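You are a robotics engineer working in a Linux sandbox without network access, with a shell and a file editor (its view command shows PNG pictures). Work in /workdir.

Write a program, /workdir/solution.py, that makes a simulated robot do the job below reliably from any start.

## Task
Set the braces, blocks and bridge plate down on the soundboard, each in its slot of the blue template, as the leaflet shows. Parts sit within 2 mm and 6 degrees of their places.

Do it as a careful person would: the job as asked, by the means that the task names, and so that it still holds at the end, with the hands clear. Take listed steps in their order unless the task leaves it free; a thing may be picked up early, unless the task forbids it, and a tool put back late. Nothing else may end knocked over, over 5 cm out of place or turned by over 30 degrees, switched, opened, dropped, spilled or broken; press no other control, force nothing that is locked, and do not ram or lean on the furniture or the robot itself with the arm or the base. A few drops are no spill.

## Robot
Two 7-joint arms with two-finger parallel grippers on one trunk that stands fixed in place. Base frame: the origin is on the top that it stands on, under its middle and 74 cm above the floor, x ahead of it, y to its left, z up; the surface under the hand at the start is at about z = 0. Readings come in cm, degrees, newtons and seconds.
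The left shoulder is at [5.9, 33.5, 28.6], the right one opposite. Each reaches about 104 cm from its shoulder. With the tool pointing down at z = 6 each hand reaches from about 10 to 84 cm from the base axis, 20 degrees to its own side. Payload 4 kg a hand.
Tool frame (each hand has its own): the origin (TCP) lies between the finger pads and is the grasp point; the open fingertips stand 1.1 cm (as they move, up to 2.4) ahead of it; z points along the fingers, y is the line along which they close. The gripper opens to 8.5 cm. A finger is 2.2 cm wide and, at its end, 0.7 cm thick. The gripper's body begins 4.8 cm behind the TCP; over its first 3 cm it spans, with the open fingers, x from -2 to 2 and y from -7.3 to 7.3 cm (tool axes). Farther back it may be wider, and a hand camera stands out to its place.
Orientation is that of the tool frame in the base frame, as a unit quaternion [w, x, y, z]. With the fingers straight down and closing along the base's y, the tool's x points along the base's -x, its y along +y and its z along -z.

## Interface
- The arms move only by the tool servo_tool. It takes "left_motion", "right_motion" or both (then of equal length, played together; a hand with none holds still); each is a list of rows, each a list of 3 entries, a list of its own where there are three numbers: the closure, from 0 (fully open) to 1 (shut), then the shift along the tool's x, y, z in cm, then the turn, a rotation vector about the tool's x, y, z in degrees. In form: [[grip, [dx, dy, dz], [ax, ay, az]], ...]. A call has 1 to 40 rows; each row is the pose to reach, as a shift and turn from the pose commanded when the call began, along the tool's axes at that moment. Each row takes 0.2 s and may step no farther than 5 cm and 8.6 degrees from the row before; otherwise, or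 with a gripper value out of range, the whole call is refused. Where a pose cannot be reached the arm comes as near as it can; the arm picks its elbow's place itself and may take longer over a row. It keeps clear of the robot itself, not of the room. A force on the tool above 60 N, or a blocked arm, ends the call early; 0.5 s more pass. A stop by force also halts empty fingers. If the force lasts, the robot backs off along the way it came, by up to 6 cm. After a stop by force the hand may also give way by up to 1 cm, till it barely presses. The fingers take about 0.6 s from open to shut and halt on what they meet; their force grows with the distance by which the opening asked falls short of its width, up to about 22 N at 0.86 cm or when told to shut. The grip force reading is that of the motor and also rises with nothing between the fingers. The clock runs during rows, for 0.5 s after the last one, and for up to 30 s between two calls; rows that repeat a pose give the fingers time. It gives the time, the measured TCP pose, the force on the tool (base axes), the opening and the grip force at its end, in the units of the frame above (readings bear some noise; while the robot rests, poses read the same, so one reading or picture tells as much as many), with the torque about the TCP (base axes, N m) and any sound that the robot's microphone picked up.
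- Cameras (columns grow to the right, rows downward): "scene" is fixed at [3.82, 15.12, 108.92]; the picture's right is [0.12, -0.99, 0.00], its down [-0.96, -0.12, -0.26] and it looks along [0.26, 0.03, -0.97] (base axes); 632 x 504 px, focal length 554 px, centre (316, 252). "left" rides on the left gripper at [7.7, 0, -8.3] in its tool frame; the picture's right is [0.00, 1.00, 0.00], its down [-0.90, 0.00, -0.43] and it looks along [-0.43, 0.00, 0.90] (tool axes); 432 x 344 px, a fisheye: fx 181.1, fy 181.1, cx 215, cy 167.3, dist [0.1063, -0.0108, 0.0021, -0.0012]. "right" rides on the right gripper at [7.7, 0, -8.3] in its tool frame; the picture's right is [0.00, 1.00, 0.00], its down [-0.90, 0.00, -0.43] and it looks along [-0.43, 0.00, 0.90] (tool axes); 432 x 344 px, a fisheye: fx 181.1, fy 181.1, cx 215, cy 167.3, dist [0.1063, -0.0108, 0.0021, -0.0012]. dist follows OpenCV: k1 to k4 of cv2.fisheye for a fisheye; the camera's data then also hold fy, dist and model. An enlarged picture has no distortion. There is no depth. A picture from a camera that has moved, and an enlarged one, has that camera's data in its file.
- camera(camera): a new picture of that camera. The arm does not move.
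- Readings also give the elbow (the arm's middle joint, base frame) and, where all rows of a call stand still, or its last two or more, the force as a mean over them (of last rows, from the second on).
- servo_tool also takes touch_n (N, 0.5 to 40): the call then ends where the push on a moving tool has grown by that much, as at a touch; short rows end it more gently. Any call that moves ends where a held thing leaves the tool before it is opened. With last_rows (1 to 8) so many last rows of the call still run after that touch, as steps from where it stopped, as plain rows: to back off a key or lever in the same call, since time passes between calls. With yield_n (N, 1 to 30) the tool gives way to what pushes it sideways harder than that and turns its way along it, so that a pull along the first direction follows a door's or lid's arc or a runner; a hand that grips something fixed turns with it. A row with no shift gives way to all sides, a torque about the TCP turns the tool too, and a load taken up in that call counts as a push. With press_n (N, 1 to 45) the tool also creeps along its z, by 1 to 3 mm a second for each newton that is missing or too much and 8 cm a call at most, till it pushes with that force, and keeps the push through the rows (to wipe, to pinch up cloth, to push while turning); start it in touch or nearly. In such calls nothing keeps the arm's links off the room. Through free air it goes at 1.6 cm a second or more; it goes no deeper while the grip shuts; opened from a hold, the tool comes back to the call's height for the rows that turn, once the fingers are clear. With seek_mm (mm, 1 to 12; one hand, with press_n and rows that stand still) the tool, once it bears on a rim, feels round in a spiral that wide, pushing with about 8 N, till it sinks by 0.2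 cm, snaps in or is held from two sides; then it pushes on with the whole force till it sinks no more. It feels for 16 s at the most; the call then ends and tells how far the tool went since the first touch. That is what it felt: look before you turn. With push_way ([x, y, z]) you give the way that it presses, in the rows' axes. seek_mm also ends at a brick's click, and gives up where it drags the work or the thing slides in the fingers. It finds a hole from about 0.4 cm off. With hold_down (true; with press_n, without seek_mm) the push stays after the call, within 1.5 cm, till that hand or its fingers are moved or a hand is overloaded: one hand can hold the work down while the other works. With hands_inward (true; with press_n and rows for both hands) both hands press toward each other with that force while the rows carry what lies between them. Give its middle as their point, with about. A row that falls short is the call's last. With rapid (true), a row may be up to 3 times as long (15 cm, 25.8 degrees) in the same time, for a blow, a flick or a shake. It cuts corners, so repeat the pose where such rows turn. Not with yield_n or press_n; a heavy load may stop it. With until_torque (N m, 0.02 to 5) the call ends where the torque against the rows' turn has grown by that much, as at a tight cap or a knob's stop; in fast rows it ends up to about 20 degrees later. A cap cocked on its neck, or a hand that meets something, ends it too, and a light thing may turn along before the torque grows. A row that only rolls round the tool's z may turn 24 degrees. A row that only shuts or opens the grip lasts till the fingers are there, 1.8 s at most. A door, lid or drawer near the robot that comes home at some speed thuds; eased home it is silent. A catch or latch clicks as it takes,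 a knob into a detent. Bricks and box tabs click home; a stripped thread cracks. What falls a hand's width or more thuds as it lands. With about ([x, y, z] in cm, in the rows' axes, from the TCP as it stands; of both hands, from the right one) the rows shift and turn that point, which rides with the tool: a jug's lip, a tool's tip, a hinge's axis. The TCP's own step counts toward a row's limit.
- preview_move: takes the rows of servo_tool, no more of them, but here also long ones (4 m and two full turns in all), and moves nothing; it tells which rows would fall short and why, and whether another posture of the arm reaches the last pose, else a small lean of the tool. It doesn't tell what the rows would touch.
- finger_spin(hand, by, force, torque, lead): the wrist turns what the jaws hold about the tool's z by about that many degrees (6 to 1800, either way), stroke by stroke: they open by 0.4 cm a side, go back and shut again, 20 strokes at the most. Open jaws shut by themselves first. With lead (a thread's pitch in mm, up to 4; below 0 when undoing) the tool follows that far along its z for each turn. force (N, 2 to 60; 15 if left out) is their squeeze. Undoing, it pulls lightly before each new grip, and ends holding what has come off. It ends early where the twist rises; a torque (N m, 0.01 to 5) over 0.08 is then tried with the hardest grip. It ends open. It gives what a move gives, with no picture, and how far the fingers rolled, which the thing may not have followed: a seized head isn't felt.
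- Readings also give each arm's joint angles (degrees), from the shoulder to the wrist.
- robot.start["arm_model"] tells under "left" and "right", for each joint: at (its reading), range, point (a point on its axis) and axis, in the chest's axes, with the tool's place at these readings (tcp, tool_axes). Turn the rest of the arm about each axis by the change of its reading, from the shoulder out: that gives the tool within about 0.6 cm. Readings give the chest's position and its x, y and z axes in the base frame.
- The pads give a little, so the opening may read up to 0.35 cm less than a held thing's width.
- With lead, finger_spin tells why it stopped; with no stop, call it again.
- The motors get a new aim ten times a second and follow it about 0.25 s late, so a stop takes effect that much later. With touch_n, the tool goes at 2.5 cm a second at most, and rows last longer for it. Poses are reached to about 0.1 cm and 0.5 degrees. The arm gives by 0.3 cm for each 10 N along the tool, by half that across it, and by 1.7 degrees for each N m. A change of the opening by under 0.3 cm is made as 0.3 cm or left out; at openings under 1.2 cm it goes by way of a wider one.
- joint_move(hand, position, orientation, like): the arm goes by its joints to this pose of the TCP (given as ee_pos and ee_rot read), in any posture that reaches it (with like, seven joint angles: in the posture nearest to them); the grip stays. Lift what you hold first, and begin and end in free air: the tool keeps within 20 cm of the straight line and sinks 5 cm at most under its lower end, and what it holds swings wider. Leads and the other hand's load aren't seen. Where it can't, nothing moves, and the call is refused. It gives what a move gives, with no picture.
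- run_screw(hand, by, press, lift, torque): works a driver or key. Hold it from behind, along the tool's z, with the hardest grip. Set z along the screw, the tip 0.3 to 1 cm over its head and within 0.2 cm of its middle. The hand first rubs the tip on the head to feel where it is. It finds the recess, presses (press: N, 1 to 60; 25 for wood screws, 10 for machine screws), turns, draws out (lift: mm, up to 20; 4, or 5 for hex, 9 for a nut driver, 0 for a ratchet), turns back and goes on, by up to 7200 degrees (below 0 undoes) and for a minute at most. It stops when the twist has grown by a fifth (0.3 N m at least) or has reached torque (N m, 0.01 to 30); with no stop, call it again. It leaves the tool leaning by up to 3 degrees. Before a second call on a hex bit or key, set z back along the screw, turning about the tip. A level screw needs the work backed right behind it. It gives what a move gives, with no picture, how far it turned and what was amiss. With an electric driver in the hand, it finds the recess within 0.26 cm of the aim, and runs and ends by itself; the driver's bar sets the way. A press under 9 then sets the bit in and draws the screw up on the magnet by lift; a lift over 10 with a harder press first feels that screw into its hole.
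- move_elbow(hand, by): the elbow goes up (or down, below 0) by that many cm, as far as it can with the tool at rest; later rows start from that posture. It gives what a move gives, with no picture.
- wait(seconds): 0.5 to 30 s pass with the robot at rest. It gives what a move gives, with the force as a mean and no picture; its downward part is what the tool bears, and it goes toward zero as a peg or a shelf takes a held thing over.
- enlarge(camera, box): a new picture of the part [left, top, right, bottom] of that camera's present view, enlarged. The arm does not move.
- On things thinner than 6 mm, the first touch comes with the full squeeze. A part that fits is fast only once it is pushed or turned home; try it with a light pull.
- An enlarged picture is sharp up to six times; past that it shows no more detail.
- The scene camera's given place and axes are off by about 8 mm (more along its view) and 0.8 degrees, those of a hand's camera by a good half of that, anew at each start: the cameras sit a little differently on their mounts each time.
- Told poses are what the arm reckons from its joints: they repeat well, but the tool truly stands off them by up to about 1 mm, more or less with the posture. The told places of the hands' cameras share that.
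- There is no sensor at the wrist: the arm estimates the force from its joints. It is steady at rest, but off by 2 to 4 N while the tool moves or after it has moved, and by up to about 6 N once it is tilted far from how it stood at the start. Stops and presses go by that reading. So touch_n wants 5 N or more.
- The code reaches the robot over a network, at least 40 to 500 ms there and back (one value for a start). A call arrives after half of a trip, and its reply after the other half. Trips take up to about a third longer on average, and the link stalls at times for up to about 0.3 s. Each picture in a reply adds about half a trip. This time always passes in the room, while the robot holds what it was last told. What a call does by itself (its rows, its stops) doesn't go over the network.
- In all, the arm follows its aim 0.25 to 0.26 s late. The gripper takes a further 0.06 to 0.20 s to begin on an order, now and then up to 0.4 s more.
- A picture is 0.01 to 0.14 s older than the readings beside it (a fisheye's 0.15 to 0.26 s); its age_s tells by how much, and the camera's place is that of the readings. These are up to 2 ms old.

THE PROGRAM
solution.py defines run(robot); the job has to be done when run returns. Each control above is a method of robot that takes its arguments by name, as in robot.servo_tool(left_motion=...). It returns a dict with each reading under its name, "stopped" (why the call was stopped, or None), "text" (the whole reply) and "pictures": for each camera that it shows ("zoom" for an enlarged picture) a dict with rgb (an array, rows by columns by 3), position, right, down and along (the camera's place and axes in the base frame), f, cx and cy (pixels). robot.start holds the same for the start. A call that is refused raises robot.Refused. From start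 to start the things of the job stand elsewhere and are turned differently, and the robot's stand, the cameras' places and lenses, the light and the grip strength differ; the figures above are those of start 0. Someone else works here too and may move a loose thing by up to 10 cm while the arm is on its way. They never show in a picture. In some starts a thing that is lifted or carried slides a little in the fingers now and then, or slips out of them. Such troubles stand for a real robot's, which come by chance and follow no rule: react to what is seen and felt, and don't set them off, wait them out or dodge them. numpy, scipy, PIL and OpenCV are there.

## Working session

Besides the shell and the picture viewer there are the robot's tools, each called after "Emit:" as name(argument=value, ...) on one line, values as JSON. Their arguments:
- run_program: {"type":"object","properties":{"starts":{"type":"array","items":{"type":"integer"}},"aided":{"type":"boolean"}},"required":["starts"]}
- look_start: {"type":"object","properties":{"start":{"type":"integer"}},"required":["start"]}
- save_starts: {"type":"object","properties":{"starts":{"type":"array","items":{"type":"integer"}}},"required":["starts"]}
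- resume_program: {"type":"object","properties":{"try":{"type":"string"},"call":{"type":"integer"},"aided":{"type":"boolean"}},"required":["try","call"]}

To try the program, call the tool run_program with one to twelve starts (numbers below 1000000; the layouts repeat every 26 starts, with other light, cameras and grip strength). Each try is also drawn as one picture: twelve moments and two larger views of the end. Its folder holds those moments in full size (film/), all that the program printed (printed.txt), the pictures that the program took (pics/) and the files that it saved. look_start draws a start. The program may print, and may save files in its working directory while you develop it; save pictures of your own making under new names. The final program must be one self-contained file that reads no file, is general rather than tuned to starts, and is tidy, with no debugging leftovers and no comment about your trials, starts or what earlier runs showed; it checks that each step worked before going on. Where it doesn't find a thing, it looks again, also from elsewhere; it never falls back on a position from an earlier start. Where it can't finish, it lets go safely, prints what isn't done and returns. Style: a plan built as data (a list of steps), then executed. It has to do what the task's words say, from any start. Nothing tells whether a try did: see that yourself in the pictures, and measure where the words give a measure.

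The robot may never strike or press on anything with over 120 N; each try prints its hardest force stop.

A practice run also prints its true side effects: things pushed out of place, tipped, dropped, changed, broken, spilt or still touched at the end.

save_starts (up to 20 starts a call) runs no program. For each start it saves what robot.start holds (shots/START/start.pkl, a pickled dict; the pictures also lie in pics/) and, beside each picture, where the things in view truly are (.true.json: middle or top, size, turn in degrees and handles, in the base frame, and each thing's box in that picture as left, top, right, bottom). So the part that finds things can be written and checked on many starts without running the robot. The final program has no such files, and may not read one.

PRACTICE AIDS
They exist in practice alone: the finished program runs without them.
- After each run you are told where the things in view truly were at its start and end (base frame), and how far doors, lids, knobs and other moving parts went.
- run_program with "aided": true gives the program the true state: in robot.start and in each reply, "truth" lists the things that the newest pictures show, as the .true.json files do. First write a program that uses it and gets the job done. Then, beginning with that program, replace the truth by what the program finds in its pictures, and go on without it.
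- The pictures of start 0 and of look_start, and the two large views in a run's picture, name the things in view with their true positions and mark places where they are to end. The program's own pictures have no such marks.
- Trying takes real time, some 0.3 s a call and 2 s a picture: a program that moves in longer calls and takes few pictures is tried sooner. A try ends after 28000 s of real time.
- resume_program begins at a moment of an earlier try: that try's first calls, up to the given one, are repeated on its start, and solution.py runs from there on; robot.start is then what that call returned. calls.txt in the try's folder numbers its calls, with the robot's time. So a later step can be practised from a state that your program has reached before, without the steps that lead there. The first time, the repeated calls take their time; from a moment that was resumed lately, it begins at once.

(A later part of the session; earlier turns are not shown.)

```bash
cd /workdir; cat src/50_* src/60_*
```

```text
# ---------------------------------------------------------------- what stands in the way

LEAFLET_LEAN = 0.45  # cm backward for each cm of height
TRAVEL_FLOOR = 5.5   # over the tallest part
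HOVER_FLOOR = TRAVEL_FLOOR + 1.5
TABLE_GRID = floor_grid(1.0)
JOINT_SWEEP = np.array((1, 1, 0.8, 0.8, 0.5, 0.5, 0.2))  # how much each joint moves the arm about


class Walls:
    """The walls and the leaflet, taken to stand where the wood of the table is seen to end."""

    def __init__(self, views, template):
        grid = floor_grid(0.5)
        seen = np.any([is_wood(view.colours(view.project(grid))) for view in views], axis=0)
        _, labels = cv2.connectedComponents(cv2.morphologyEx(seen.astype(np.uint8), cv2.MORPH_OPEN, None))
        by_board = np.linalg.norm(grid - template[:3, 3], axis=2) < 18
        table = labels == np.argmax(np.bincount(labels[by_board], minlength=2)[1:]) + 1
        askew = wrap(heading(template[:2, 0]), 90)
        self.sides = [self.side(grid[table], flat(0, 0, 0, askew + way)) for way in (0, 90, -90)]
        ends = np.where(table, grid[..., 0], -99).max(axis=0)
        ends = cv2.morphologyEx(ends[None], cv2.MORPH_CLOSE, np.ones((1, 5)))[0]
        inside = (ends > template[0, 3] + 10) & (grid[0, :, 1] < self.sides[1][1] - 6)
        self.leaflet = np.c_[ends, grid[0, :, 1]][inside][::2]

    @staticmethod
    def side(points, frame):
        """The line along the frame's x that the wood reaches over 12 cm at least: normal and offset."""
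        ahead, aside, _ = local(frame, points).T
        strips = np.round(aside)
        return frame[:3, 0], sorted(ahead[strips == strip].max() for strip in np.unique(strips))[-12]

    def gaps(self, spheres):
        x, y, z, radius = spheres.T
        gaps = np.min([offset - spheres[:, :3] @ normal for normal, offset in self.sides], axis=0) - radius
        near = x + radius + 3 > self.leaflet[:, 0].min() + LEAFLET_LEAN * z
        ahead = self.leaflet[:, 0] + (LEAFLET_LEAN * z - x)[near, None]
        apart = np.hypot(np.maximum(ahead, 0) / np.hypot(1, LEAFLET_LEAN), self.leaflet[:, 1] - y[near, None])
        gaps[near] = np.minimum(gaps[near], apart.min(axis=1) - radius[near])
        return gaps


def gaps_to_box(spheres, foot, size):
    """How far each sphere is from a box, given by the middle of its underside."""
    beyond = abs(local(foot, spheres[:, :3]) - (0, 0, size[2] / 2)) - np.divide(size, 2)
    return np.linalg.norm(np.maximum(beyond, 0), axis=1) + np.minimum(beyond.max(axis=1), 0) - spheres[:, 3]


def gaps_to_spheres(spheres, others):
    return (cdist(spheres[:, :3], others[:, :3]) - others[:, 3]).min(axis=1) - spheres[:, 3]


class Room:
    """All that is known to stand about. Its gaps are what is left over a safety margin."""

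    def __init__(self, hands, template, walls):
        self.hands, self.template, self.walls = hands, template, walls
        self.fixed = np.vstack([CAMERA_POST] + [hand.chain.column for hand in hands])
        self.loose, self.seated = [], {}
        self.rests = None  # the plate's rest, in a list, once the plate has been seen
        self.bare = np.zeros(TABLE_GRID.shape[:2], bool)

    @property
    def parts(self):
        return self.loose + list(self.seated.values())

    def other(self, hand):
        return self.hands[hand is self.hands[0]]

    def boxes(self, skip=None):
        return ([(part.foot, part.stance.size) for part in self.parts if part is not skip]
                + [(foot, REST_SIZE) for foot in self.rests or []])

    def on_board(self, points):
        return BOARD.under(local(self.template, points))

    def rested(self, part):
        """The part, let down onto whatever is under it."""
        level = flat(*part.foot[:2, 3], 0, heading(part.foot[:2, 0]))
        if part.shape is PLATE and self.rests is None and not self.on_board(part.middle):
            return replace(part, foot=raised(level, REST_SIZE[2]))
        runs = np.linspace(-1, 1, 41) * (part.stance.size[0] / 2 - 0.3)
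        points = move(level, np.outer(runs, (1, 0, 0)))
        spots = local(self.template, points)
        tops = np.max([area.top * area.under(spots) for area in LAYERS], axis=0)
        for foot, size in self.boxes():
            under = (abs(local(foot, points)[:, :2]) < np.divide(size[:2], 2)).all(axis=1)
            tops[under] = np.maximum(tops[under], foot[2, 3] + size[2])
        slopes = np.linspace(-0.5, 0.5, 201)
        lifts = (tops - np.outer(slopes, runs)).max(axis=1)
        best = np.argmin(lifts + 0.01 * abs(slopes))
        return replace(part, foot=raised(level, lifts[best]) @ pose(turn=(0, -heading((1, slopes[best])), 0)))

    def gap_to_furniture(self, spheres):
        return min(self.walls.gaps(spheres).min() - 0.8, gaps_to_spheres(spheres, self.fixed).min() - 0.5)

    def gap_to_parts(self, point):
        return min((gaps_to_box(as_spheres(point), *box)[0] for box in self.boxes()), default=np.inf)

    def gap_to_boxes(self, spheres, skip=None):
        """To the parts and the board."""
        spots = local(self.template, spheres[:, :3])
        gaps = [np.hypot(area.distance(spots), np.maximum(spheres[:, 2] - area.top, 0)) - spheres[:, 3]
                for area in LAYERS]
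        return np.min(gaps + [gaps_to_box(spheres, *box) for box in self.boxes(skip)])

    def gap_to_things(self, spheres, skip=None):
        """To the parts, the board and the table."""
        low = spheres[spheres[:, 2] - spheres[:, 3] < 9]
        return min(self.gap_to_boxes(low, skip), lowest(low)) - 0.08 if len(low) else 3.0

    def without(self, *parts):
        room = copy.copy(self)
        room.loose = [other for other in self.loose if other not in parts]
        return room

    def bare_spots(self):
        return TABLE_GRID[::3, ::3][self.bare[::3, ::3]]

    def is_bare(self, spheres):
        """Whether the table has been seen bare all round under the spheres."""
        rows, columns = (spheres[:, :2] - TABLE_GRID[0, 0, :2]).round().astype(int).T
        inner = cv2.erode(self.bare.astype(np.uint8), None, iterations=2, borderValue=0)
        return inner[rows.clip(0, len(inner) - 1), columns.clip(0, inner.shape[1] - 1)].all()

    def gap_in_travel(self, hand, postures, riding, other_at=PARKING):
        spheres = hand.chain.body(postures, riding).reshape(-1, 4)
        other = self.other(hand)
        other = other.chain.body(other_at, HAND_ROUGHLY if other.load is None else other.riding)[0]
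        return min(self.gap_to_furniture(spheres), lowest(spheres) - TRAVEL_FLOOR,
                   gaps_to_spheres(spheres, other).min() - 2)

    def route(self, hand, start, goal, *setting):
        """The postures by which the arm gets from `start` to `goal` in straight joint moves; or None.

        Where the straight move is not free, two random trees grow toward each other.
        """
        needed = min(1.0, self.gap_in_travel(hand, [start, goal], *setting)) - 0.25

        def free(a, b):
            postures = np.linspace(a, b, int(abs(a - b).max() / 2.5) + 2)[::-1]
            if hand.refused and cdist(postures[:-1], hand.refused).min() < 6:
                return False
            return all(self.gap_in_travel(hand, postures[first::4], *setting) > needed for first in (0, 2, 1, 3)
                       if first < len(postures))

        def grow(ways, aim):
            """Adds steps toward `aim` to a tree. Returns the way there, if it gets there."""
            way = ways[np.argmin(np.linalg.norm(([way[-1] for way in ways] - aim) * JOINT_SWEEP, axis=1))]
            for stop in np.linspace(way[-1], aim, int(np.linalg.norm((way[-1] - aim) * JOINT_SWEEP) / 12) + 2)[1:]:
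                if not free(way[-1], stop):
                    return None
                way = way + [stop]
                ways.append(way)
            return way

        if free(start, goal):
            return [goal]
        if not free(goal, goal):
            return None
        trees, chance = ([[start]], [[goal]]), np.random.default_rng(0)
        for attempt in range(1500):
            own, other = trees[attempt % 2], trees[1 - attempt % 2]
            near = chance.choice([own[chance.integers(len(own))][-1], start + chance.random() * (goal - start)])
            count = len(own)
            grow(own, np.clip(near + chance.normal(0, min(10 + attempt / 5, 35), 7), *hand.chain.handy_range))
            joined = grow(other, own[-1][-1]) if len(own) > count else None
            if joined:
                way = (own[-1] + joined[-2::-1])[::-1 if attempt % 2 else 1]
                stops, index = [], 0
                while index < len(way) - 1:
                    index = next(ahead for ahead in range(len(way) - 1, index, -1)
                                 if ahead == index + 1 or free(way[index], way[ahead]))
                    stops.append(way[index])
                return stops
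        return None


# ---------------------------------------------------------------- driving a hand

class Trouble(Exception):
    """Something did not go as it should; the step may be tried again, after a look at the place `near`."""

    def __init__(self, why, near=None):
        super().__init__(why)
        self.near = near


class Slip(Trouble):
    """A part has left the fingers."""


class Hand:
    """An arm with its gripper and camera, and the latest readings of it."""

    def __init__(self, robot, name):
        start = robot.start
        self.robot, self.name = robot, name
        self.chain = Chain(start["arm_model"][name], from_axes(start["chest position"], start["chest axes"]))
        self.camera = Camera(start["pictures"][name])
        self.asked, self.refused = FULL_OPENING, []  # the opening asked for, and postures that the arm refused
        self.load, self.held, self.span = None, None, 0  # the part in the hand, its pose there and its width
        self.read(start)
        self.aim = self.tool
        self.overview = View(start["pictures"][name], self.camera, self.tool)

    def read(self, reply):
        axes = Rotation.from_quat(np.roll(reply[f"{self.name}_ee_rot"], -1)).as_matrix().T
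        self.tool = from_axes(reply[f"{self.name}_ee_pos"], axes)
        self.angles = np.array(reply[f"{self.name}_joint angles"], float)
        self.opening = reply[f"{self.name}_gripper_width"]
        self.force = np.array(reply[f"{self.name}_force"], float)
        self.stopped = reply["stopped"]
        if self.stopped:
            self.aim = self.tool
        if self.load is not None and self.opening < self.span - 0.35:
            dropped, self.load = self.load, None
            raise Slip(f"the {dropped.shape.name} slipped out of the fingers", near=self.tool[:3, 3])

    @property
    def riding(self):
        """Spheres of the gripper and its load, in the tool frame."""
        if self.load is None:
            return hand_shape(round(self.opening, 1))
        return loaded_hand(self.opening, self.load.shape, self.held)

    def play(self, poses, **options):
        """Goes through the poses, a row each. Returns whether the call ran to its end."""
        steps = [inv(self.aim) @ goal for goal in poses]
        rows = [[1 - self.asked / FULL_OPENING, step[:3, 3].tolist(), turn_of(step).tolist()] for step in steps]
        reply = self.robot.servo_tool(**{f"{self.name}_motion": rows}, **options)
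        self.aim = poses[-1]
        self.read(reply)
        return not self.stopped

    def slide(self, goal, stride=1.5, **options):
        """Goes straight to `goal`, by `stride` cm a row at most."""
        distance, angle = gap_between(self.aim, goal)
        count = min(40, int(max(distance / stride, angle / 4)) + 1)
        return self.play([between(self.aim, goal, (row + 1) / count) for row in range(count)], **options)

    def set_opening(self, opening):
        self.asked = min(opening, FULL_OPENING)
        self.play([self.aim])

    def grip(self, width):
        """Closes gently on something that wide. Returns whether the fingers found it."""
        for opening in (width + 0.3, width - 0.2, 0):
            self.set_opening(opening)
        self.span = self.opening
        return abs(self.opening - width) < 0.14

    def release(self, opening):
        self.load = None
        self.set_opening(opening)

    def swing(self, angles, goal, leg=50):
        """Goes by the joints to the pose `goal` in the posture `angles`. Returns whether the arm took the way.

        The legs are short enough to be straight; where the arm refuses one, it is offered shorter ones.
        """
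        count = int(abs((angles - self.angles) * (1, 1, 1, 1, 1, 1, 0.4)).max() / leg) + 1
        for share, like in enumerate(np.linspace(self.angles, angles, count + 1)[1:], 1):
            aim = goal if share == count else self.chain.forward(like)[0]
            try:
                reply = self.robot.joint_move(
                    hand=self.name, position=aim[:3, 3].tolist(), like=like.tolist(),
                    orientation=np.roll(Rotation.from_matrix(aim[:3, :3]).as_quat(), 1).tolist())
            except self.robot.Refused:
                if leg > 15:
                    return self.swing(angles, goal, 15)
                self.refused.append(like)
                return False
            self.aim = aim
            self.read(reply)
            if self.stopped:
                raise Trouble(f"the {self.name} arm was stopped: {self.stopped}")
        return True

    def over(self, goal):
        """Goes level till the tool stands over `goal`."""
        self.slide(raised(goal, self.aim[2, 3] - goal[2, 3]))

    def settle(self, goal):
        """Goes to `goal`, and makes up for half of what the arm falls short while that is much."""
        self.slide(goal)
        for _ in range(3):
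            distance, angle = gap_between(self.tool, goal)
            if distance < 0.06 and angle < 0.25:
                break
            self.play([self.aim @ inv(self.tool) @ between(self.tool, goal, 0.5)])
            self.aim = goal

    def rise(self):
        """Goes straight up to the height of travel."""
        lacking = HOVER_FLOOR - lowest(placed(self.tool, self.riding))
        if lacking > 1:
            self.slide(raised(self.aim, lacking))

    def look_round(self):
        """Takes a new whole picture from higher up."""
        self.slide(raised(self.aim, 5))
        self.read(self.robot.wait(seconds=0.5))
        self.overview = View(self.robot.camera(camera=self.name)["pictures"][self.name], self.camera, self.tool)

    def pixels(self, tool, points):
        """Where points show in the whole picture, with the tool at that pose."""
        return self.overview.project(move(self.overview.tool, local(tool, points)))

    def look(self, points):
        """Comes to rest and takes an enlarged picture of the points, as far as the camera sees them."""
        self.read(self.robot.wait(seconds=0.5))
        pixels, size = self.pixels(self.tool, points), self.overview.rgb.shape[1::-1]
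        low, high = np.clip([pixels.min(axis=0), pixels.max(axis=0)], (95, 0), (size[0] - 95, 235))
        side = max(*(high - low), 72)
        corner = np.clip((low + high - side) / 2, 0, np.subtract(size, side))
        reply = self.robot.enlarge(camera=self.name, box=np.r_[corner, corner + side].astype(int).tolist())
        return View(reply["pictures"]["zoom"], self.camera, self.tool)
```

```bash
cd /workdir; cat src/70_*
```

```text
# ---------------------------------------------------------------- choosing a grasp

SWIVELS = (0, 30, -30, 60, -60, 90, -90)
PITCHES = (0, 12, -12, 22, -22, 32, 42, 52, 62, 68)
ROLLS = (0, 12, -12, 22, -22, 30, -30)
ELBOW_ROOM = 8  # the elbow wanders while the tool goes straight
PLAYS = ((1.4, 0.3), (1.0, 0.15), (0.7, 0))  # how much wider than a part the fingers open, with that gap outside


def tool_turn(yaw, pitch=0, roll=0):
    """Fingers down, the camera on the side facing away from `yaw`; with pitch above 0 it is on top."""
    return flat(0, 0, 0, yaw) @ POINTING_DOWN @ pose(turn=(0, pitch, 0)) @ pose(turn=(roll, 0, 0))


@dataclass(eq=False)
class Grasp:
    tool: np.ndarray     # in the part's frame, as the fingers close
    holding: np.ndarray  # the same once it is lifted: slanting pads tip the part till it lies flat on them
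    width: float
    cost: float = 0
    exact: bool = False  # by the sides and without tipping it: good enough to go straight to the slot


def finger_pose(turn, width, height, shift):
    """The tool's pose that has the fingertips at that height, closing along y at x = shift."""
    tip = tip_reach(width)
    tips = move(turn, [(x * PAD_WIDTH / 2, y * width / 2, tip) for x in (-1, 1) for y in (-1, 1)])
    bearing = move(turn, (-np.clip(2 * turn[2, 0], -0.7, 0.7), 0, tip))
    return shifted(turn, (shift - bearing[0], -bearing[1], height - tips[:, 2].min()))


@functools.cache
def grasps_of(stance):
    """The ways to take a part in that stance, the plainest first."""
    shape, (length, width, height) = stance.shape, stance.size
    farthest = np.abs(shape.corners[-4:, 0]).min() - (0.4 if shape.pale else 1.2)
    shifts = [0] + [way * shift for shift in ((0.5,) if length < 5.5 else (1.5, 3, 5, 7.5)) if shift <= farthest
                    for way in (1, -1)]
    tip_height = shape.tip_height if stance.standing else max(0.12, height / 2 - 0.7)
    ways = [(0, width, tip_height, shift, abs(shift) / 2) for shift in shifts]
    if length < FULL_OPENING - 2:
        ends = stance.frame[1, 3] - 0.3 * np.sign(stance.frame[1, 3]) if shape.pale else 0
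        ways += [(90, length, 0.12 if shape.pale else tip_height, ends + shift, 3 + abs(shift))
                 for shift in ((0, 0.65, -0.65) if stance.standing else (0,))]
    grasps = []
    for (across, span, low, shift, cost), yaw, pitch, roll in itertools.product(ways, (0, 180), PITCHES, ROLLS):
        if roll and (across or not stance.standing):
            continue
        tool, holding = (inv(stance.frame) @ flat(0, 0, 0, across)
                         @ finger_pose(tool_turn(yaw, pitch, slant), span, tips, shift)
                         for slant, tips in ((roll, low - span / 2 * np.sin(np.radians(abs(roll)))), (0, low)))
        end = local(holding, (np.sign(move(holding, LENS)[0]) * length / 2, 0, 0.5))
        end_unseen = not across and unit(end - LENS) @ LENS_AXIS < np.cos(np.radians(48))
        cost += abs(pitch) / (10 if pitch > 0 else 6) + abs(roll) / 3 + 2 * end_unseen
        grasps.append(Grasp(tool, holding, span, cost, stance.standing and not (across or roll)))
    return sorted(grasps, key=lambda grasp: grasp.cost)


@dataclass
class Reach:
    """How a hand gets down to a part: from `hover`, in the posture `angles`, with that opening."""
    part: Part
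    tool: np.ndarray
    hover: np.ndarray
    angles: np.ndarray
    opening: float


def plan_approach(room, hand, part, tool, hover, opening):
    """How the arm gets straight from `hover` to `tool`, clear of the furniture; or None."""
    for swivel in SWIVELS:
        near = hand.chain.posture(tool, swivel)
        far = None if near is None else hand.chain.follow(hover, near)
        if far is not None and hand.chain.slack(far) > 2:
            postures = [near, (near + far) / 2, far]
            body = hand.chain.body(postures, hand_shape(round(opening, 1))).reshape(-1, 4)
            elbows = as_spheres(hand.chain.forward(postures)[1][:, 3])
            if room.gap_to_furniture(body) > 0 and room.gap_to_furniture(elbows) > ELBOW_ROOM:
                return Reach(part, tool, hover, far, opening)
    return None


def plan_reach(room, hand, part, holding, width, drop=0):
    """How the hand can take or leave the part where it is given, if need be `drop` higher; or None."""
    tool = part.frame @ holding
    tool = raised(tool, np.clip(0.1 - lowest(placed(tool, hand_shape(round(width, 1)))), 0, drop))
    for play, gap in PLAYS:
        spheres = placed(tool, hand_shape(round(width + play + 2 * gap, 1)))
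        if room.gap_to_things(spheres, skip=part) > 0 and room.gap_to_furniture(spheres) > 0:
            rise = HOVER_FLOOR - lowest(placed(tool, loaded_hand(width + play, part.shape, inv(holding))))
            return plan_approach(room, hand, part, tool, raised(tool, rise), width + play)
    return None


@dataclass
class Transfer:
    """A part's way from where it is to its slot, to another place, or into the other hand."""
    hand: Hand
    grasp: Grasp
    pick: Reach
    put: Reach
    to_slot: bool = False
    relay: "Transfer" = None  # its further way in the other hand

    def is_free(self, room):
        riding = loaded_hand(self.grasp.width, self.pick.part.shape, inv(self.grasp.holding))
        return (room.route(self.hand, self.pick.angles, self.put.angles, riding) is not None
                and (self.relay is None or self.relay.is_free(room)))


def offers(hands, grasps):
    """Pairs of hand and grasp in tiers of equal merit, the best first."""
    pairs = sorted(((grasp.cost + 2.5 * rank, hand, grasp) for rank, hand in enumerate(hands) for grasp in grasps),
                   key=lambda pair: pair[0])
    return [[pair[1:] for pair in tier] for _, tier in itertools.groupby(pairs, key=lambda pair: pair[0])]


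def is_ready(part):
    """Whether a part stands level on the table, or the plate on its rest, so that its height is known."""
    heights = (0, REST_SIZE[2]) if part.shape is PLATE else (0,)
    return part.stance.standing and part.foot[2, 2] > 0.9999 and np.isclose(part.foot[2, 3], heights).any()


def seatings(room, hands, part, seat):
    """Yields, in tiers of equal merit, each hand and grasp that can put the part into the seat, and how."""
    seat = raised(seat, max(0, SLOT_DEPTH + 0.1 - part.shape.tip_height))  # as deep as the fingertips let it
    ends = [Part(standing(part.shape), seat @ turn) for turn in (pose(), HALF_TURN)[:1 + part.shape.reversible]]
    for tier in offers(hands, [grasp for grasp in grasps_of(standing(part.shape)) if grasp.exact]):
        yield [(hand, grasp, put) for (hand, grasp), end in itertools.product(tier, ends)
               if (put := plan_reach(room.without(part), hand, end, grasp.holding, grasp.width))]


def plan_setting(room, hands, part, seat):
    """Yields the transfers that take the part straight to its seat, the best first."""
    for tier in seatings(room, hands, part, seat) if is_ready(part) else []:
        transfers = [Transfer(hand, grasp, pick, put, to_slot=True) for hand, grasp, put in tier
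                     if (pick := plan_reach(room, hand, part, grasp.tool, grasp.width))]
        yield from sorted(transfers, key=lambda way: abs(way.pick.angles - way.put.angles).max()
                          + abs(way.pick.angles - way.hand.angles).max() / 2)


def free_places(room, size, near):
    """Yields poses on bare table at which a thing of that size would stand clear, the roomy and near ones first."""
    spots, end = room.bare_spots(), (size[0] / 2, 0, 0)
    spots = spots[np.argsort(np.linalg.norm(spots - near, axis=1))][:250]
    for (gap, furniture_gap), spot, yaw in itertools.product(((2.4, 6), (1.0, 4)), spots, range(0, 360, 30)):
        spheres = placed(flat(*spot, yaw), beads(end, np.negative(end), gap + size[1] / 2, 1.0))
        if room.is_bare(spheres) and room.gap_to_boxes(spheres) > 0 and room.gap_to_furniture(spheres) > furniture_gap:
            yield flat(*spot, yaw)


def plan_puts(room, hand, part, holding, width, places):
    """Yields the ways to leave a held part at one of the places: standing if the grasp allows, else as it lay."""
    for stance in dict.fromkeys((standing(part.shape), part.stance)):
        if (stance.frame @ holding)[2, 2] < -0.3:
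            ends = (replace(part, stance=stance, foot=place) for place in places)
            yield from filter(None, (plan_reach(room, hand, end, holding, width, drop=0.3) for end in ends))


def plan_standing(room, hand, part, grasp, places):
    """How the hand can stand the part at one of the places with that grasp; or None."""
    upright = replace(part, stance=standing(part.shape))
    return next(plan_puts(room.without(part), hand, upright, grasp.holding, grasp.width, places), None)


def meetings(giver, giving, taking):
    """Yields poses of a part in the air at which the hands that have these two grasps lean to their own sides."""
    ways = giving.holding[:3, 2], taking.holding[:3, 2]
    up, left = -unit(ways[0] + ways[1]), unit(ways[1] - ways[0]) * np.sign(giver.chain.shoulder[1])
    level = inv(from_axes((giving.holding[:3, 3] + taking.holding[:3, 3]) / 2, [np.cross(left, up), left, up]))
    for z, x, y, yaw in itertools.product((13, 19), (30, 23, 37), (8, -8), (0, 25, -25)):
        yield flat(x, y, z, yaw) @ level


def plan_handover(room, giver, giving, pick, places):
    """The transfer in which the other hand takes a fallen part over and stands it at one of the places; or None."""
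    def apart(taking):
        shapes = [[placed(grasp.holding @ pose((0, 0, -back)), hand_shape(round(grasp.width + 1, 1)))
                   for back in (0, 0.7, 1.5, 3)] for grasp in (giving, taking)]
        return all(gaps_to_spheres(np.vstack(a), b[0]).min() > 0.3 for a, b in (shapes, shapes[::-1]))

    def reach(hand, grasp, part):
        tool = part.frame @ grasp.holding
        hover = tool @ pose((0, 0, -9))
        spheres = placed(tool, loaded_hand(grasp.width, part.shape, inv(grasp.holding)))
        return lowest(spheres) > HOVER_FLOOR and plan_approach(room, hand, part, tool, hover, grasp.width + 1)

    taker, upright = room.other(giver), standing(pick.part.shape)
    for taking in itertools.islice(filter(apart, grasps_of(upright)[:150]), 4):
        put = plan_standing(room, taker, pick.part, taking, places)
        for frame in meetings(giver, giving, taking) if put else []:
            aloft = replace(pick.part, stance=upright, foot=frame)
            if (give := reach(giver, giving, aloft)) and (take := reach(taker, taking, aloft)):
                return Transfer(giver, giving, pick, give, relay=Transfer(taker, taking, take, put))
    return None


def plan_moves(room, hands, part, places):
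    """Yields the transfers that stand the part at one of the places."""
    places = list(itertools.islice(places, 60))
    picks = ((hand, grasp, pick) for hand, grasp in itertools.chain(*offers(hands, grasps_of(part.stance)))
             if (pick := plan_reach(room, hand, part, grasp.tool, grasp.width)))
    for hand, grasp, pick in itertools.islice(picks, 40):
        if put := plan_standing(room, hand, part, grasp, places):
            yield Transfer(hand, grasp, pick, put)
        elif not part.stance.standing and (handover := plan_handover(room, hand, grasp, pick, places)):
            yield handover


def plan_staging(room, hands, part, seat):
    """Yields the transfers that stand the part at a free place from which it can go to the seat."""
    def leads_on(place):
        return any(plan_reach(others, hand, Part(standing(part.shape), place), grasp.tool, grasp.width)
                   for hand, grasp, _ in onward)

    others = room.without(part)
    onward = list(itertools.islice(itertools.chain.from_iterable(seatings(room, hands, part, seat)), 6))
    places = free_places(others, part.shape.size, (part.middle + seat[:3, 3]) / 2)
    return plan_moves(room, hands, part, filter(leads_on, places)) if onward else []


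def plan_drag(room, hand, part, away):
    """How the shut fingertips get onto a part, and the shift to where most grasps would fit; or None."""
    def choice(shift):
        moved = replace(part, foot=shifted(part.foot, shift))
        edges = as_spheres(move(raised(moved.frame, 0.2), part.shape.edge_points))
        if others.gap_to_boxes(edges) < 0:
            return 0
        fitting = sum(bool(plan_reach(others, hand, others.rested(moved), grasp.tool, grasp.width)) for grasp in grasps)
        return fitting * (2 + shift @ away)

    others, grasps = room.without(part), grasps_of(part.stance)[:60:3] + grasps_of(part.stance)[60::40]
    shift = max((move(flat(0, 0, 0, way), (far, 0, 0)) for far in (1, 1.8) for way in range(0, 360, 30)), key=choice)
    on_top = (inv(part.stance.frame) @ finger_pose(tool_turn(yaw, pitch), 0, part.stance.size[2] + 0.3, 0)
              for pitch in (0, 22, -22, 42, 62) for yaw in (0, 180, 90, 270))
    reach = next(filter(None, (plan_reach(room, hand, part, tool, 0) for tool in on_top)), None)
    return (reach, shift) if reach and choice(shift) else None


def gap_of(part, other):
    """How far the other part is from the middle of this one."""
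    return gaps_to_box(as_spheres(part.middle), other.foot, other.stance.size)[0]


def lies_on(other, part):
    reach = other.foot[:3, 0] * other.stance.size[0] / 2
    touching = gaps_to_box(beads(other.middle - reach, other.middle + reach, 0, 0.3), part.foot,
                           part.stance.size + (0, 0, 5)).min() < 0
    return touching and other.middle[2] > part.middle[2] - 0.1 and other.shape is not WIDE_BRACE


def plan_clearing(room, hands, other, part):
    """Yields the transfers that take the other part well away from this one."""
    places = free_places(room.without(other), other.shape.size, other.middle)
    return plan_moves(room, hands, other, (place for place in places
                                           if gap_of(part, Part(standing(other.shape), place)) > 10))
```

```bash
cd /workdir; cat src/80_*
```

```text
# ---------------------------------------------------------------- moving about and looking

def around(points, radius):
    """The corners of a level square round each point."""
    return (np.reshape(points, (-1, 1, 3)) + rectangle(2 * radius, 2 * radius, 0)).reshape(-1, 3)


def side_offsets(part, sides):
    """Where a camera may stand, from the part, to see it from those sides."""
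    return [part.foot[:3, :3] @ (x, side * y, z) for x, y, z in ((0, 17, 19), (9, 17, 20), (-9, 17, 20), (0, 15, 26))
            for side in sides]


def rest_under(plate):
    return flat(*plate.foot[:2, 3], 0, heading(plate.foot[:2, 0]))


class Worker:
    """Moves the arms through the room and keeps what is known of it up to date."""

    def __init__(self, robot):
        self.hands = [Hand(robot, name) for name in ("left", "right")]
        template = self.find_template(robot)
        self.room = Room(self.hands, template, Walls([hand.overview for hand in self.hands], template))
        self.able = []       # the hands whose cameras are calibrated
        self.hints = []      # the points of each thing that showed but could not be made out
        self.suspect = None  # where a part was lost
        self.unsure = False  # something went wrong that may have disturbed the seated parts

    def find_template(self, robot):
        """The template's rough pose, from the hands' cameras or else from the fixed one."""
        for _ in range(3):
            template = spot_template([hand.overview for hand in self.hands])
            if template is None:
                picture = robot.camera(camera="scene")["pictures"]["scene"]
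                template = spot_template([View(picture, Camera(picture), pose(picture["position"] - LENS))])
            if template is not None:
                return template
            for hand in self.hands:
                hand.look_round()
        raise Trouble("the template is not to be seen")

    def travel(self, hand, angles, goal=None):
        """Takes the arm to a posture, with an idle other one out of the way. Returns whether there was a free way."""
        other = self.room.other(hand)
        if angles is not PARKING and other.load is None:
            self.park(other)
        goal = hand.chain.forward(angles)[0] if goal is None else goal
        for _ in range(4):
            stops = self.room.route(hand, hand.angles, angles, hand.riding, other.angles)
            if stops is None:
                break
            if all(hand.swing(stop, goal if stop is angles else hand.chain.forward(stop)[0]) for stop in stops):
                return True
        return False

    def park(self, hand):
        if abs(hand.angles - PARKING).max() > 15 and not self.travel(hand, PARKING):
            raise Trouble(f"the {hand.name} arm has no free way to its rest")

    def look(self, hand, points):
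        view = hand.look(points)
        other = self.room.other(hand)
        view.hidden = view.behind(np.vstack([
            self.room.fixed, hand.chain.body(hand.angles, hand_shape(round(hand.opening, 1)))[0],
            other.chain.body(other.angles, HAND_ROUGHLY)[0]]))
        view.hidden[[0, -1]] = view.hidden[:, [0, -1]] = 1
        return view

    def viewpoints(self, hand, target, eyes, yaws):
        """Yields postures that put the camera at one of the eyes, with the target in plain sight."""
        for pitch, swivel, eye in itertools.product((0, 20, -20, 40), SWIVELS[:3], eyes):
            if gaps_to_spheres(beads(eye, target + 2 * unit(eye - target), 0, 1), self.room.fixed).min() < 0:
                continue
            goals = [pose(eye) @ tool_turn(yaw, pitch) @ pose(-LENS) for yaw in yaws]
            askew = [np.linalg.norm((hand.pixels(goal, target) - (215, 110)) / (110, 65)) for goal in goals]
            postures = [hand.chain.posture(goal, swivel) for goal, off in zip(goals, askew) if off < 1]
            postures = [angles for angles in postures
                        if angles is not None and self.room.gap_in_travel(hand, angles, hand.riding) > 0.5]
            if postures:
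                yield min(postures, key=lambda angles: abs(angles - hand.angles).max())

    def face(self, target, offsets, hands=None, yaws=range(0, 360, 30)):
        """Takes a camera to one of the offsets from the target, the earlier the better. Returns its hand, or None."""
        for hand in hands or self.hands_for(target):
            for angles in itertools.islice(self.viewpoints(hand, target, [target + way for way in offsets], yaws), 3):
                if self.travel(hand, angles):
                    return hand
        return None

    def hands_for(self, point):
        """The hands with a calibrated camera, the handier for that place first."""
        return sorted(self.able, key=lambda hand: np.linalg.norm(point - hand.chain.shoulder)
                      + 25 * (abs(hand.angles - PARKING).max() < 15))

    def calibrate(self, hand, turned):
        """Finds how the hand's camera sits, from views of the template that are turned against each other."""
        room, views = self.room, []
        inward = heading(hand.chain.shoulder - room.template[:3, 3])
        offsets = [(0, 0, 26)] + [move(flat(0, 0, 0, inward + way), (9, 0, 25)) for way in (180, 0, 90, -90)]
        for turn, x, y in ((-135, -6, 0), (-45, 5, 3), (45, -6, 0), (135, 5, -3)):
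            target = move(room.template, (x, y, 0))
            if self.face(target, offsets, [hand], [inward + turned + turn + by for by in (0, 20, -20)]):
                views.append(self.look(hand, around(target, 20)))
        template = calibrate(views, room.template, [part.corners for part in room.parts]) if len(views) > 1 else None
        if template is not None:
            self.able.append(hand)
            room.template, room.walls = template, Walls([each.overview for each in self.hands], template)
            for view in views:
                self.note(view)

    def review(self, wood, part):
        """Checks a known part against the wood that a view shows. Returns whether the view casts doubt on it."""
        room, view = self.room, wood.view
        wood = wood.without(grown(view.cover([other.corners for other in room.without(part).parts]), 2))
        expected = cv2.countNonZero(view.cover([part.corners]) & wood.clear)
        if not view.sees_well(part.middle) or expected < 150 or wood.shown(part) < 0.3:
            return False
        patch = wood.at(part)
        if len(patch.pixels) < 0.2 * expected or len(patch.rim) < 12:
            room.loose.remove(part)
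            return False
        if part.shape is PLATE and np.linalg.norm(view.eye[:3, 3] - part.middle) < 24:
            self.gauge(patch, part)
        fitted = (patch.fitted if is_ready(part) else patch.refitted)(part, room.without(part).rested)
        if patch.match(fitted) < 0.5:
            return True
        part.stance, part.foot = fitted.stance, fitted.foot
        return False

    def gauge(self, patch, plate):
        """Tells from how large the plate shows in a near view whether it has got onto its rest or off it."""
        def fit(rests):
            room = self.room.without(plate)
            room.rests = rests
            fitted = patch.fitted(plate, room.rested)
            return patch.overlap(fitted) + 0.012 * (rests is self.room.rests)

        if not self.room.on_board(plate.middle):
            self.room.rests = max((self.room.rests, [], [rest_under(plate)]), key=fit)

    def discover(self, patch, doubted):
        """Adds the part that a patch shows, in place of the doubted ones that it overlaps."""
        room = self.room
        sought = [*self.missing(), *(part.shape.size[0] for part in doubted)]
        part = patch.recognised(room.without(*doubted).rested, sought)
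        if part:
            room.loose = [old for old in room.loose if old not in doubted or not patch.overlap(old)] + [part]
            if part.shape is PLATE and room.rests is None:
                room.rests = [] if room.on_board(part.middle) else [rest_under(part)]
        return part

    def hint_at(self, patch):
        """Keeps the place of a patch that could not be made out, if its size is that of a part or a piece of one."""
        raised_spots, spots = (patch.view.on_plane(patch.pixels[::5], z) for z in (TEMPLATE_TOP + 0.5, 0.8))
        on_blue = TEMPLATE.under(local(self.room.template, raised_spots)).mean() > 0.5
        if (0.25 if on_blue else 0.8) < len(patch.pixels) * patch.view.grain(spots[0]) ** 2 < 80:
            self.hints.append(raised_spots if self.room.on_board(raised_spots).mean() > 0.5 else spots)

    def note(self, view):
        """Brings the list of loose parts up to date with a view. Returns the parts that it casts doubt on."""
        room = self.room
        template = fit_template(view, room.template, [part.corners for part in room.parts])
        pale, dark = woods(view, room.template if template is None else template)
        doubted = [part for part in list(room.loose) if self.review(pale if part.shape.pale else dark, part)]
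        for wood, bridging in itertools.product((dark, pale), (3, 1)):
            known = grown(view.cover([part.corners for part in room.parts if part not in doubted]), 2)
            rests = view.cover([move(foot, cuboid(*np.add(REST_SIZE, 0.8))) for foot in room.rests or []])
            for patch in wood.without(known).pieces(bridging):
                spot = view.on_plane(patch.pixels.mean(axis=0), 1)
                if (room.walls.gaps(as_spheres(spot))[0] > 0.6 and rests[patch.mask > 0].mean() < 0.85
                        and not (view.sees_well(spot) and self.discover(patch, doubted)) and bridging == 1):
                    self.hint_at(patch)
        colours = view.colours(view.project(TABLE_GRID))
        table = is_wood(colours) & (abs(paleness(colours)) < 0.02) | ~view.spared(known, TABLE_GRID)
        room.bare |= table & view.spared(view.hidden, TABLE_GRID) & ~room.on_board(TABLE_GRID)
        return [part for part in doubted if part in room.loose]

    def missing(self):
        """The lengths of the parts that are still to be set and have not been seen."""
        return (Counter(step.shape.size[0] for step in PLAN if step not in self.room.seated)
                - Counter(part.shape.size[0] for part in self.room.loose))

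    def examine(self, spot, earlier_eyes):
        """Looks at a place from a new side, if possible with nothing fixed in front of it or behind it."""
        def crowding(offset):
            sight = np.linspace(np.r_[spot + offset, 0], np.r_[spot + (0, 0, 1), 5], 25)
            return -min(0, gaps_to_spheres(sight, self.room.fixed).min())

        offsets = [(0, 0, 30)] + [move(flat(0, 0, 0, way), (aside, 0, 27))
                                  for aside in (11, 19) for way in range(0, 360, 45)]
        offsets = [offset for offset in offsets if all(np.linalg.norm(spot + offset - eye) > 10 for eye in earlier_eyes)]
        hand = self.face(spot, sorted(offsets, key=crowding)[:7])
        if hand:
            earlier = len(self.hints)
            self.note(self.look(hand, around(spot, 18)))
            for hint in self.hints[earlier:]:
                if np.linalg.norm(hint - spot, axis=1).min() < 5:
                    self.note(self.look(hand, around(hint, 3)))
            earlier_eyes.append(move(hand.tool, LENS))

    def rub(self, hand, reach, shifts):
        """Presses the shut fingertips on a part and takes it through the level shifts. Returns whether it could."""
        hand.set_opening(0)
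        if not self.travel(hand, reach.angles, reach.hover):
            return False
        hand.slide(raised(reach.tool, 2), touch_n=7)
        hand.slide(raised(reach.tool, -0.8), stride=0.25, touch_n=5)
        hand.play([shifted(hand.aim, shift) for shift in shifts], press_n=6, push_way=(-hand.tool[2, :3]).tolist())
        hand.rise()
        return True

    def drag(self, part, away=(0, 0, 0)):
        """Drags a part to where it has more room, if possible in the direction `away`. Returns whether it could."""
        for hand in self.hands_for(part.middle):
            reach, shift = plan_drag(self.room, hand, part, away) or (None, None)
            if reach and self.rub(hand, reach, np.linspace((0, 0, 0), shift, 12)):
                self.unsure = True
                return True
        return False

    def stir(self, spot):
        """Drags what cannot be made out there by one end, if it can only be a lost part. Returns whether it did."""
        room = self.room
        hints = [hint for hint in self.hints if np.linalg.norm(hint.mean(axis=0) - spot) < 3 and len(hint) > 3]
        if not hints or self.suspect is None:
            return False
        middle = hints[-1].mean(axis=0)
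        way = max(hints[-1] - middle, key=np.linalg.norm)
        end = middle + unit(way) * max(0, np.linalg.norm(way) - 1.5)
        ours = (BOARD.distance(local(room.template, end)) < 1
                or np.linalg.norm((end - self.suspect)[:2]) < 12 and room.is_bare(as_spheres(end)))
        return ours and self.drag(room.rested(Part(stances_of(SHORT_BRACE)[1], flat(*end, heading(way)))), unit(way))

    def search(self, found):
        """Looks at what has not been made out, and twice over the table, till found() holds or all is seen."""
        room, near, visits, eyes, stirs = self.room, self.suspect, [], [], 0
        grid = [move(room.template, (x, y, -TEMPLATE_TOP)) for x in range(-45, 28, 18) for y in range(-27, 28, 18)]
        grid = [spot for spot in grid if room.walls.gaps(as_spheres(spot))[0] > 0]
        self.hints += [] if near is None else [near * (1, 1, 0) + [(0, 0, 1)]]
        while not found():
            middle = np.mean([part.middle for part in room.loose] or [room.template[:3, 3]], axis=0)
            hinted = [hint.mean(axis=0) for hint in self.hints]
            spots = [(spot, 0) for spot in hinted if room.gap_to_parts(spot) > 0.5] + [(spot, 14) for spot in grid]
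            repeats = [sum(np.linalg.norm(spot - visit) < 5 for visit in visits) for spot, _ in spots]
            costs = [toll + 15 * count + np.linalg.norm(spot - (middle if near is None else near)) if count < 3
                     else np.inf for (spot, toll), count in zip(spots, repeats)]
            if min(costs) == np.inf:
                return False
            (spot, toll), count = spots[np.argmin(costs)], repeats[np.argmin(costs)]
            self.examine(spot, eyes if count else [])
            visits.append(spot)
            eyes += [move(hand.tool, LENS) for hand in self.hands]
            if count == 2 and not toll and stirs < 4 and not found() and self.stir(spot):
                stirs, visits, eyes = stirs + 1, [visit for visit in visits if np.linalg.norm(spot - visit) > 5], []
                self.hints = [hint for hint in self.hints if np.linalg.norm(hint.mean(axis=0) - spot) > 5] + [spot[None]]
        self.hints, self.suspect = [], None
        return True

    def confirm(self, view, part):
        """Measures a part anew, as far as the view shows it."""
        before = part.frame
        doubted = self.note(view)
        distance, angle = gap_between(before, part.frame)
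        if part in doubted:
            raise self.lost(part, f"the {part.shape.name} does not look as it did")
        if part not in self.room.loose or distance > 1.5 or angle > 20:
            raise Trouble(f"the {part.shape.name} is not where it was", near=part.middle)

    def lost(self, part, why):
        """Forgets where a part is, so that it is looked for anew. Returns the trouble."""
        self.room.loose.remove(part)
        return Trouble(why, near=part.middle)

    def find_notch(self, part):
        """Looks at a cross brace from the side to learn which of the two it is and which way it faces."""
        marks = move(part.frame, [(-NOTCH_X, 0, 0.9), (NOTCH_X, 0, 0.9)])
        offsets = [offset for offset in side_offsets(part, (1, -1)) if self.room.gap_to_boxes(
            np.vstack([beads(mark, part.middle + offset, 0.3, 0.3) for mark in marks]), skip=part) > 0]
        while hand := self.face(part.middle, offsets):
            view = self.look(hand, around(part.corners[:4], 2))
            self.confirm(view, part)
            options = [Part(standing(shape), part.foot @ turn, True)
                       for shape in (WIDE_BRACE, SLIM_BRACE) for turn in (pose(), HALF_TURN)]
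            options.sort(key=lambda option: notch_evidence(view, option))
            best, second = (notch_evidence(view, option) for option in options[:-3:-1])
            if best > max(0.025, 1.5 * second):
                self.room.loose[self.room.loose.index(part)] = options[-1]
                return
            offsets = [offset for offset in offsets if np.linalg.norm(part.middle + offset - view.eye[:3, 3]) > 4]
        raise Trouble("the notch of a cross brace does not show")
```

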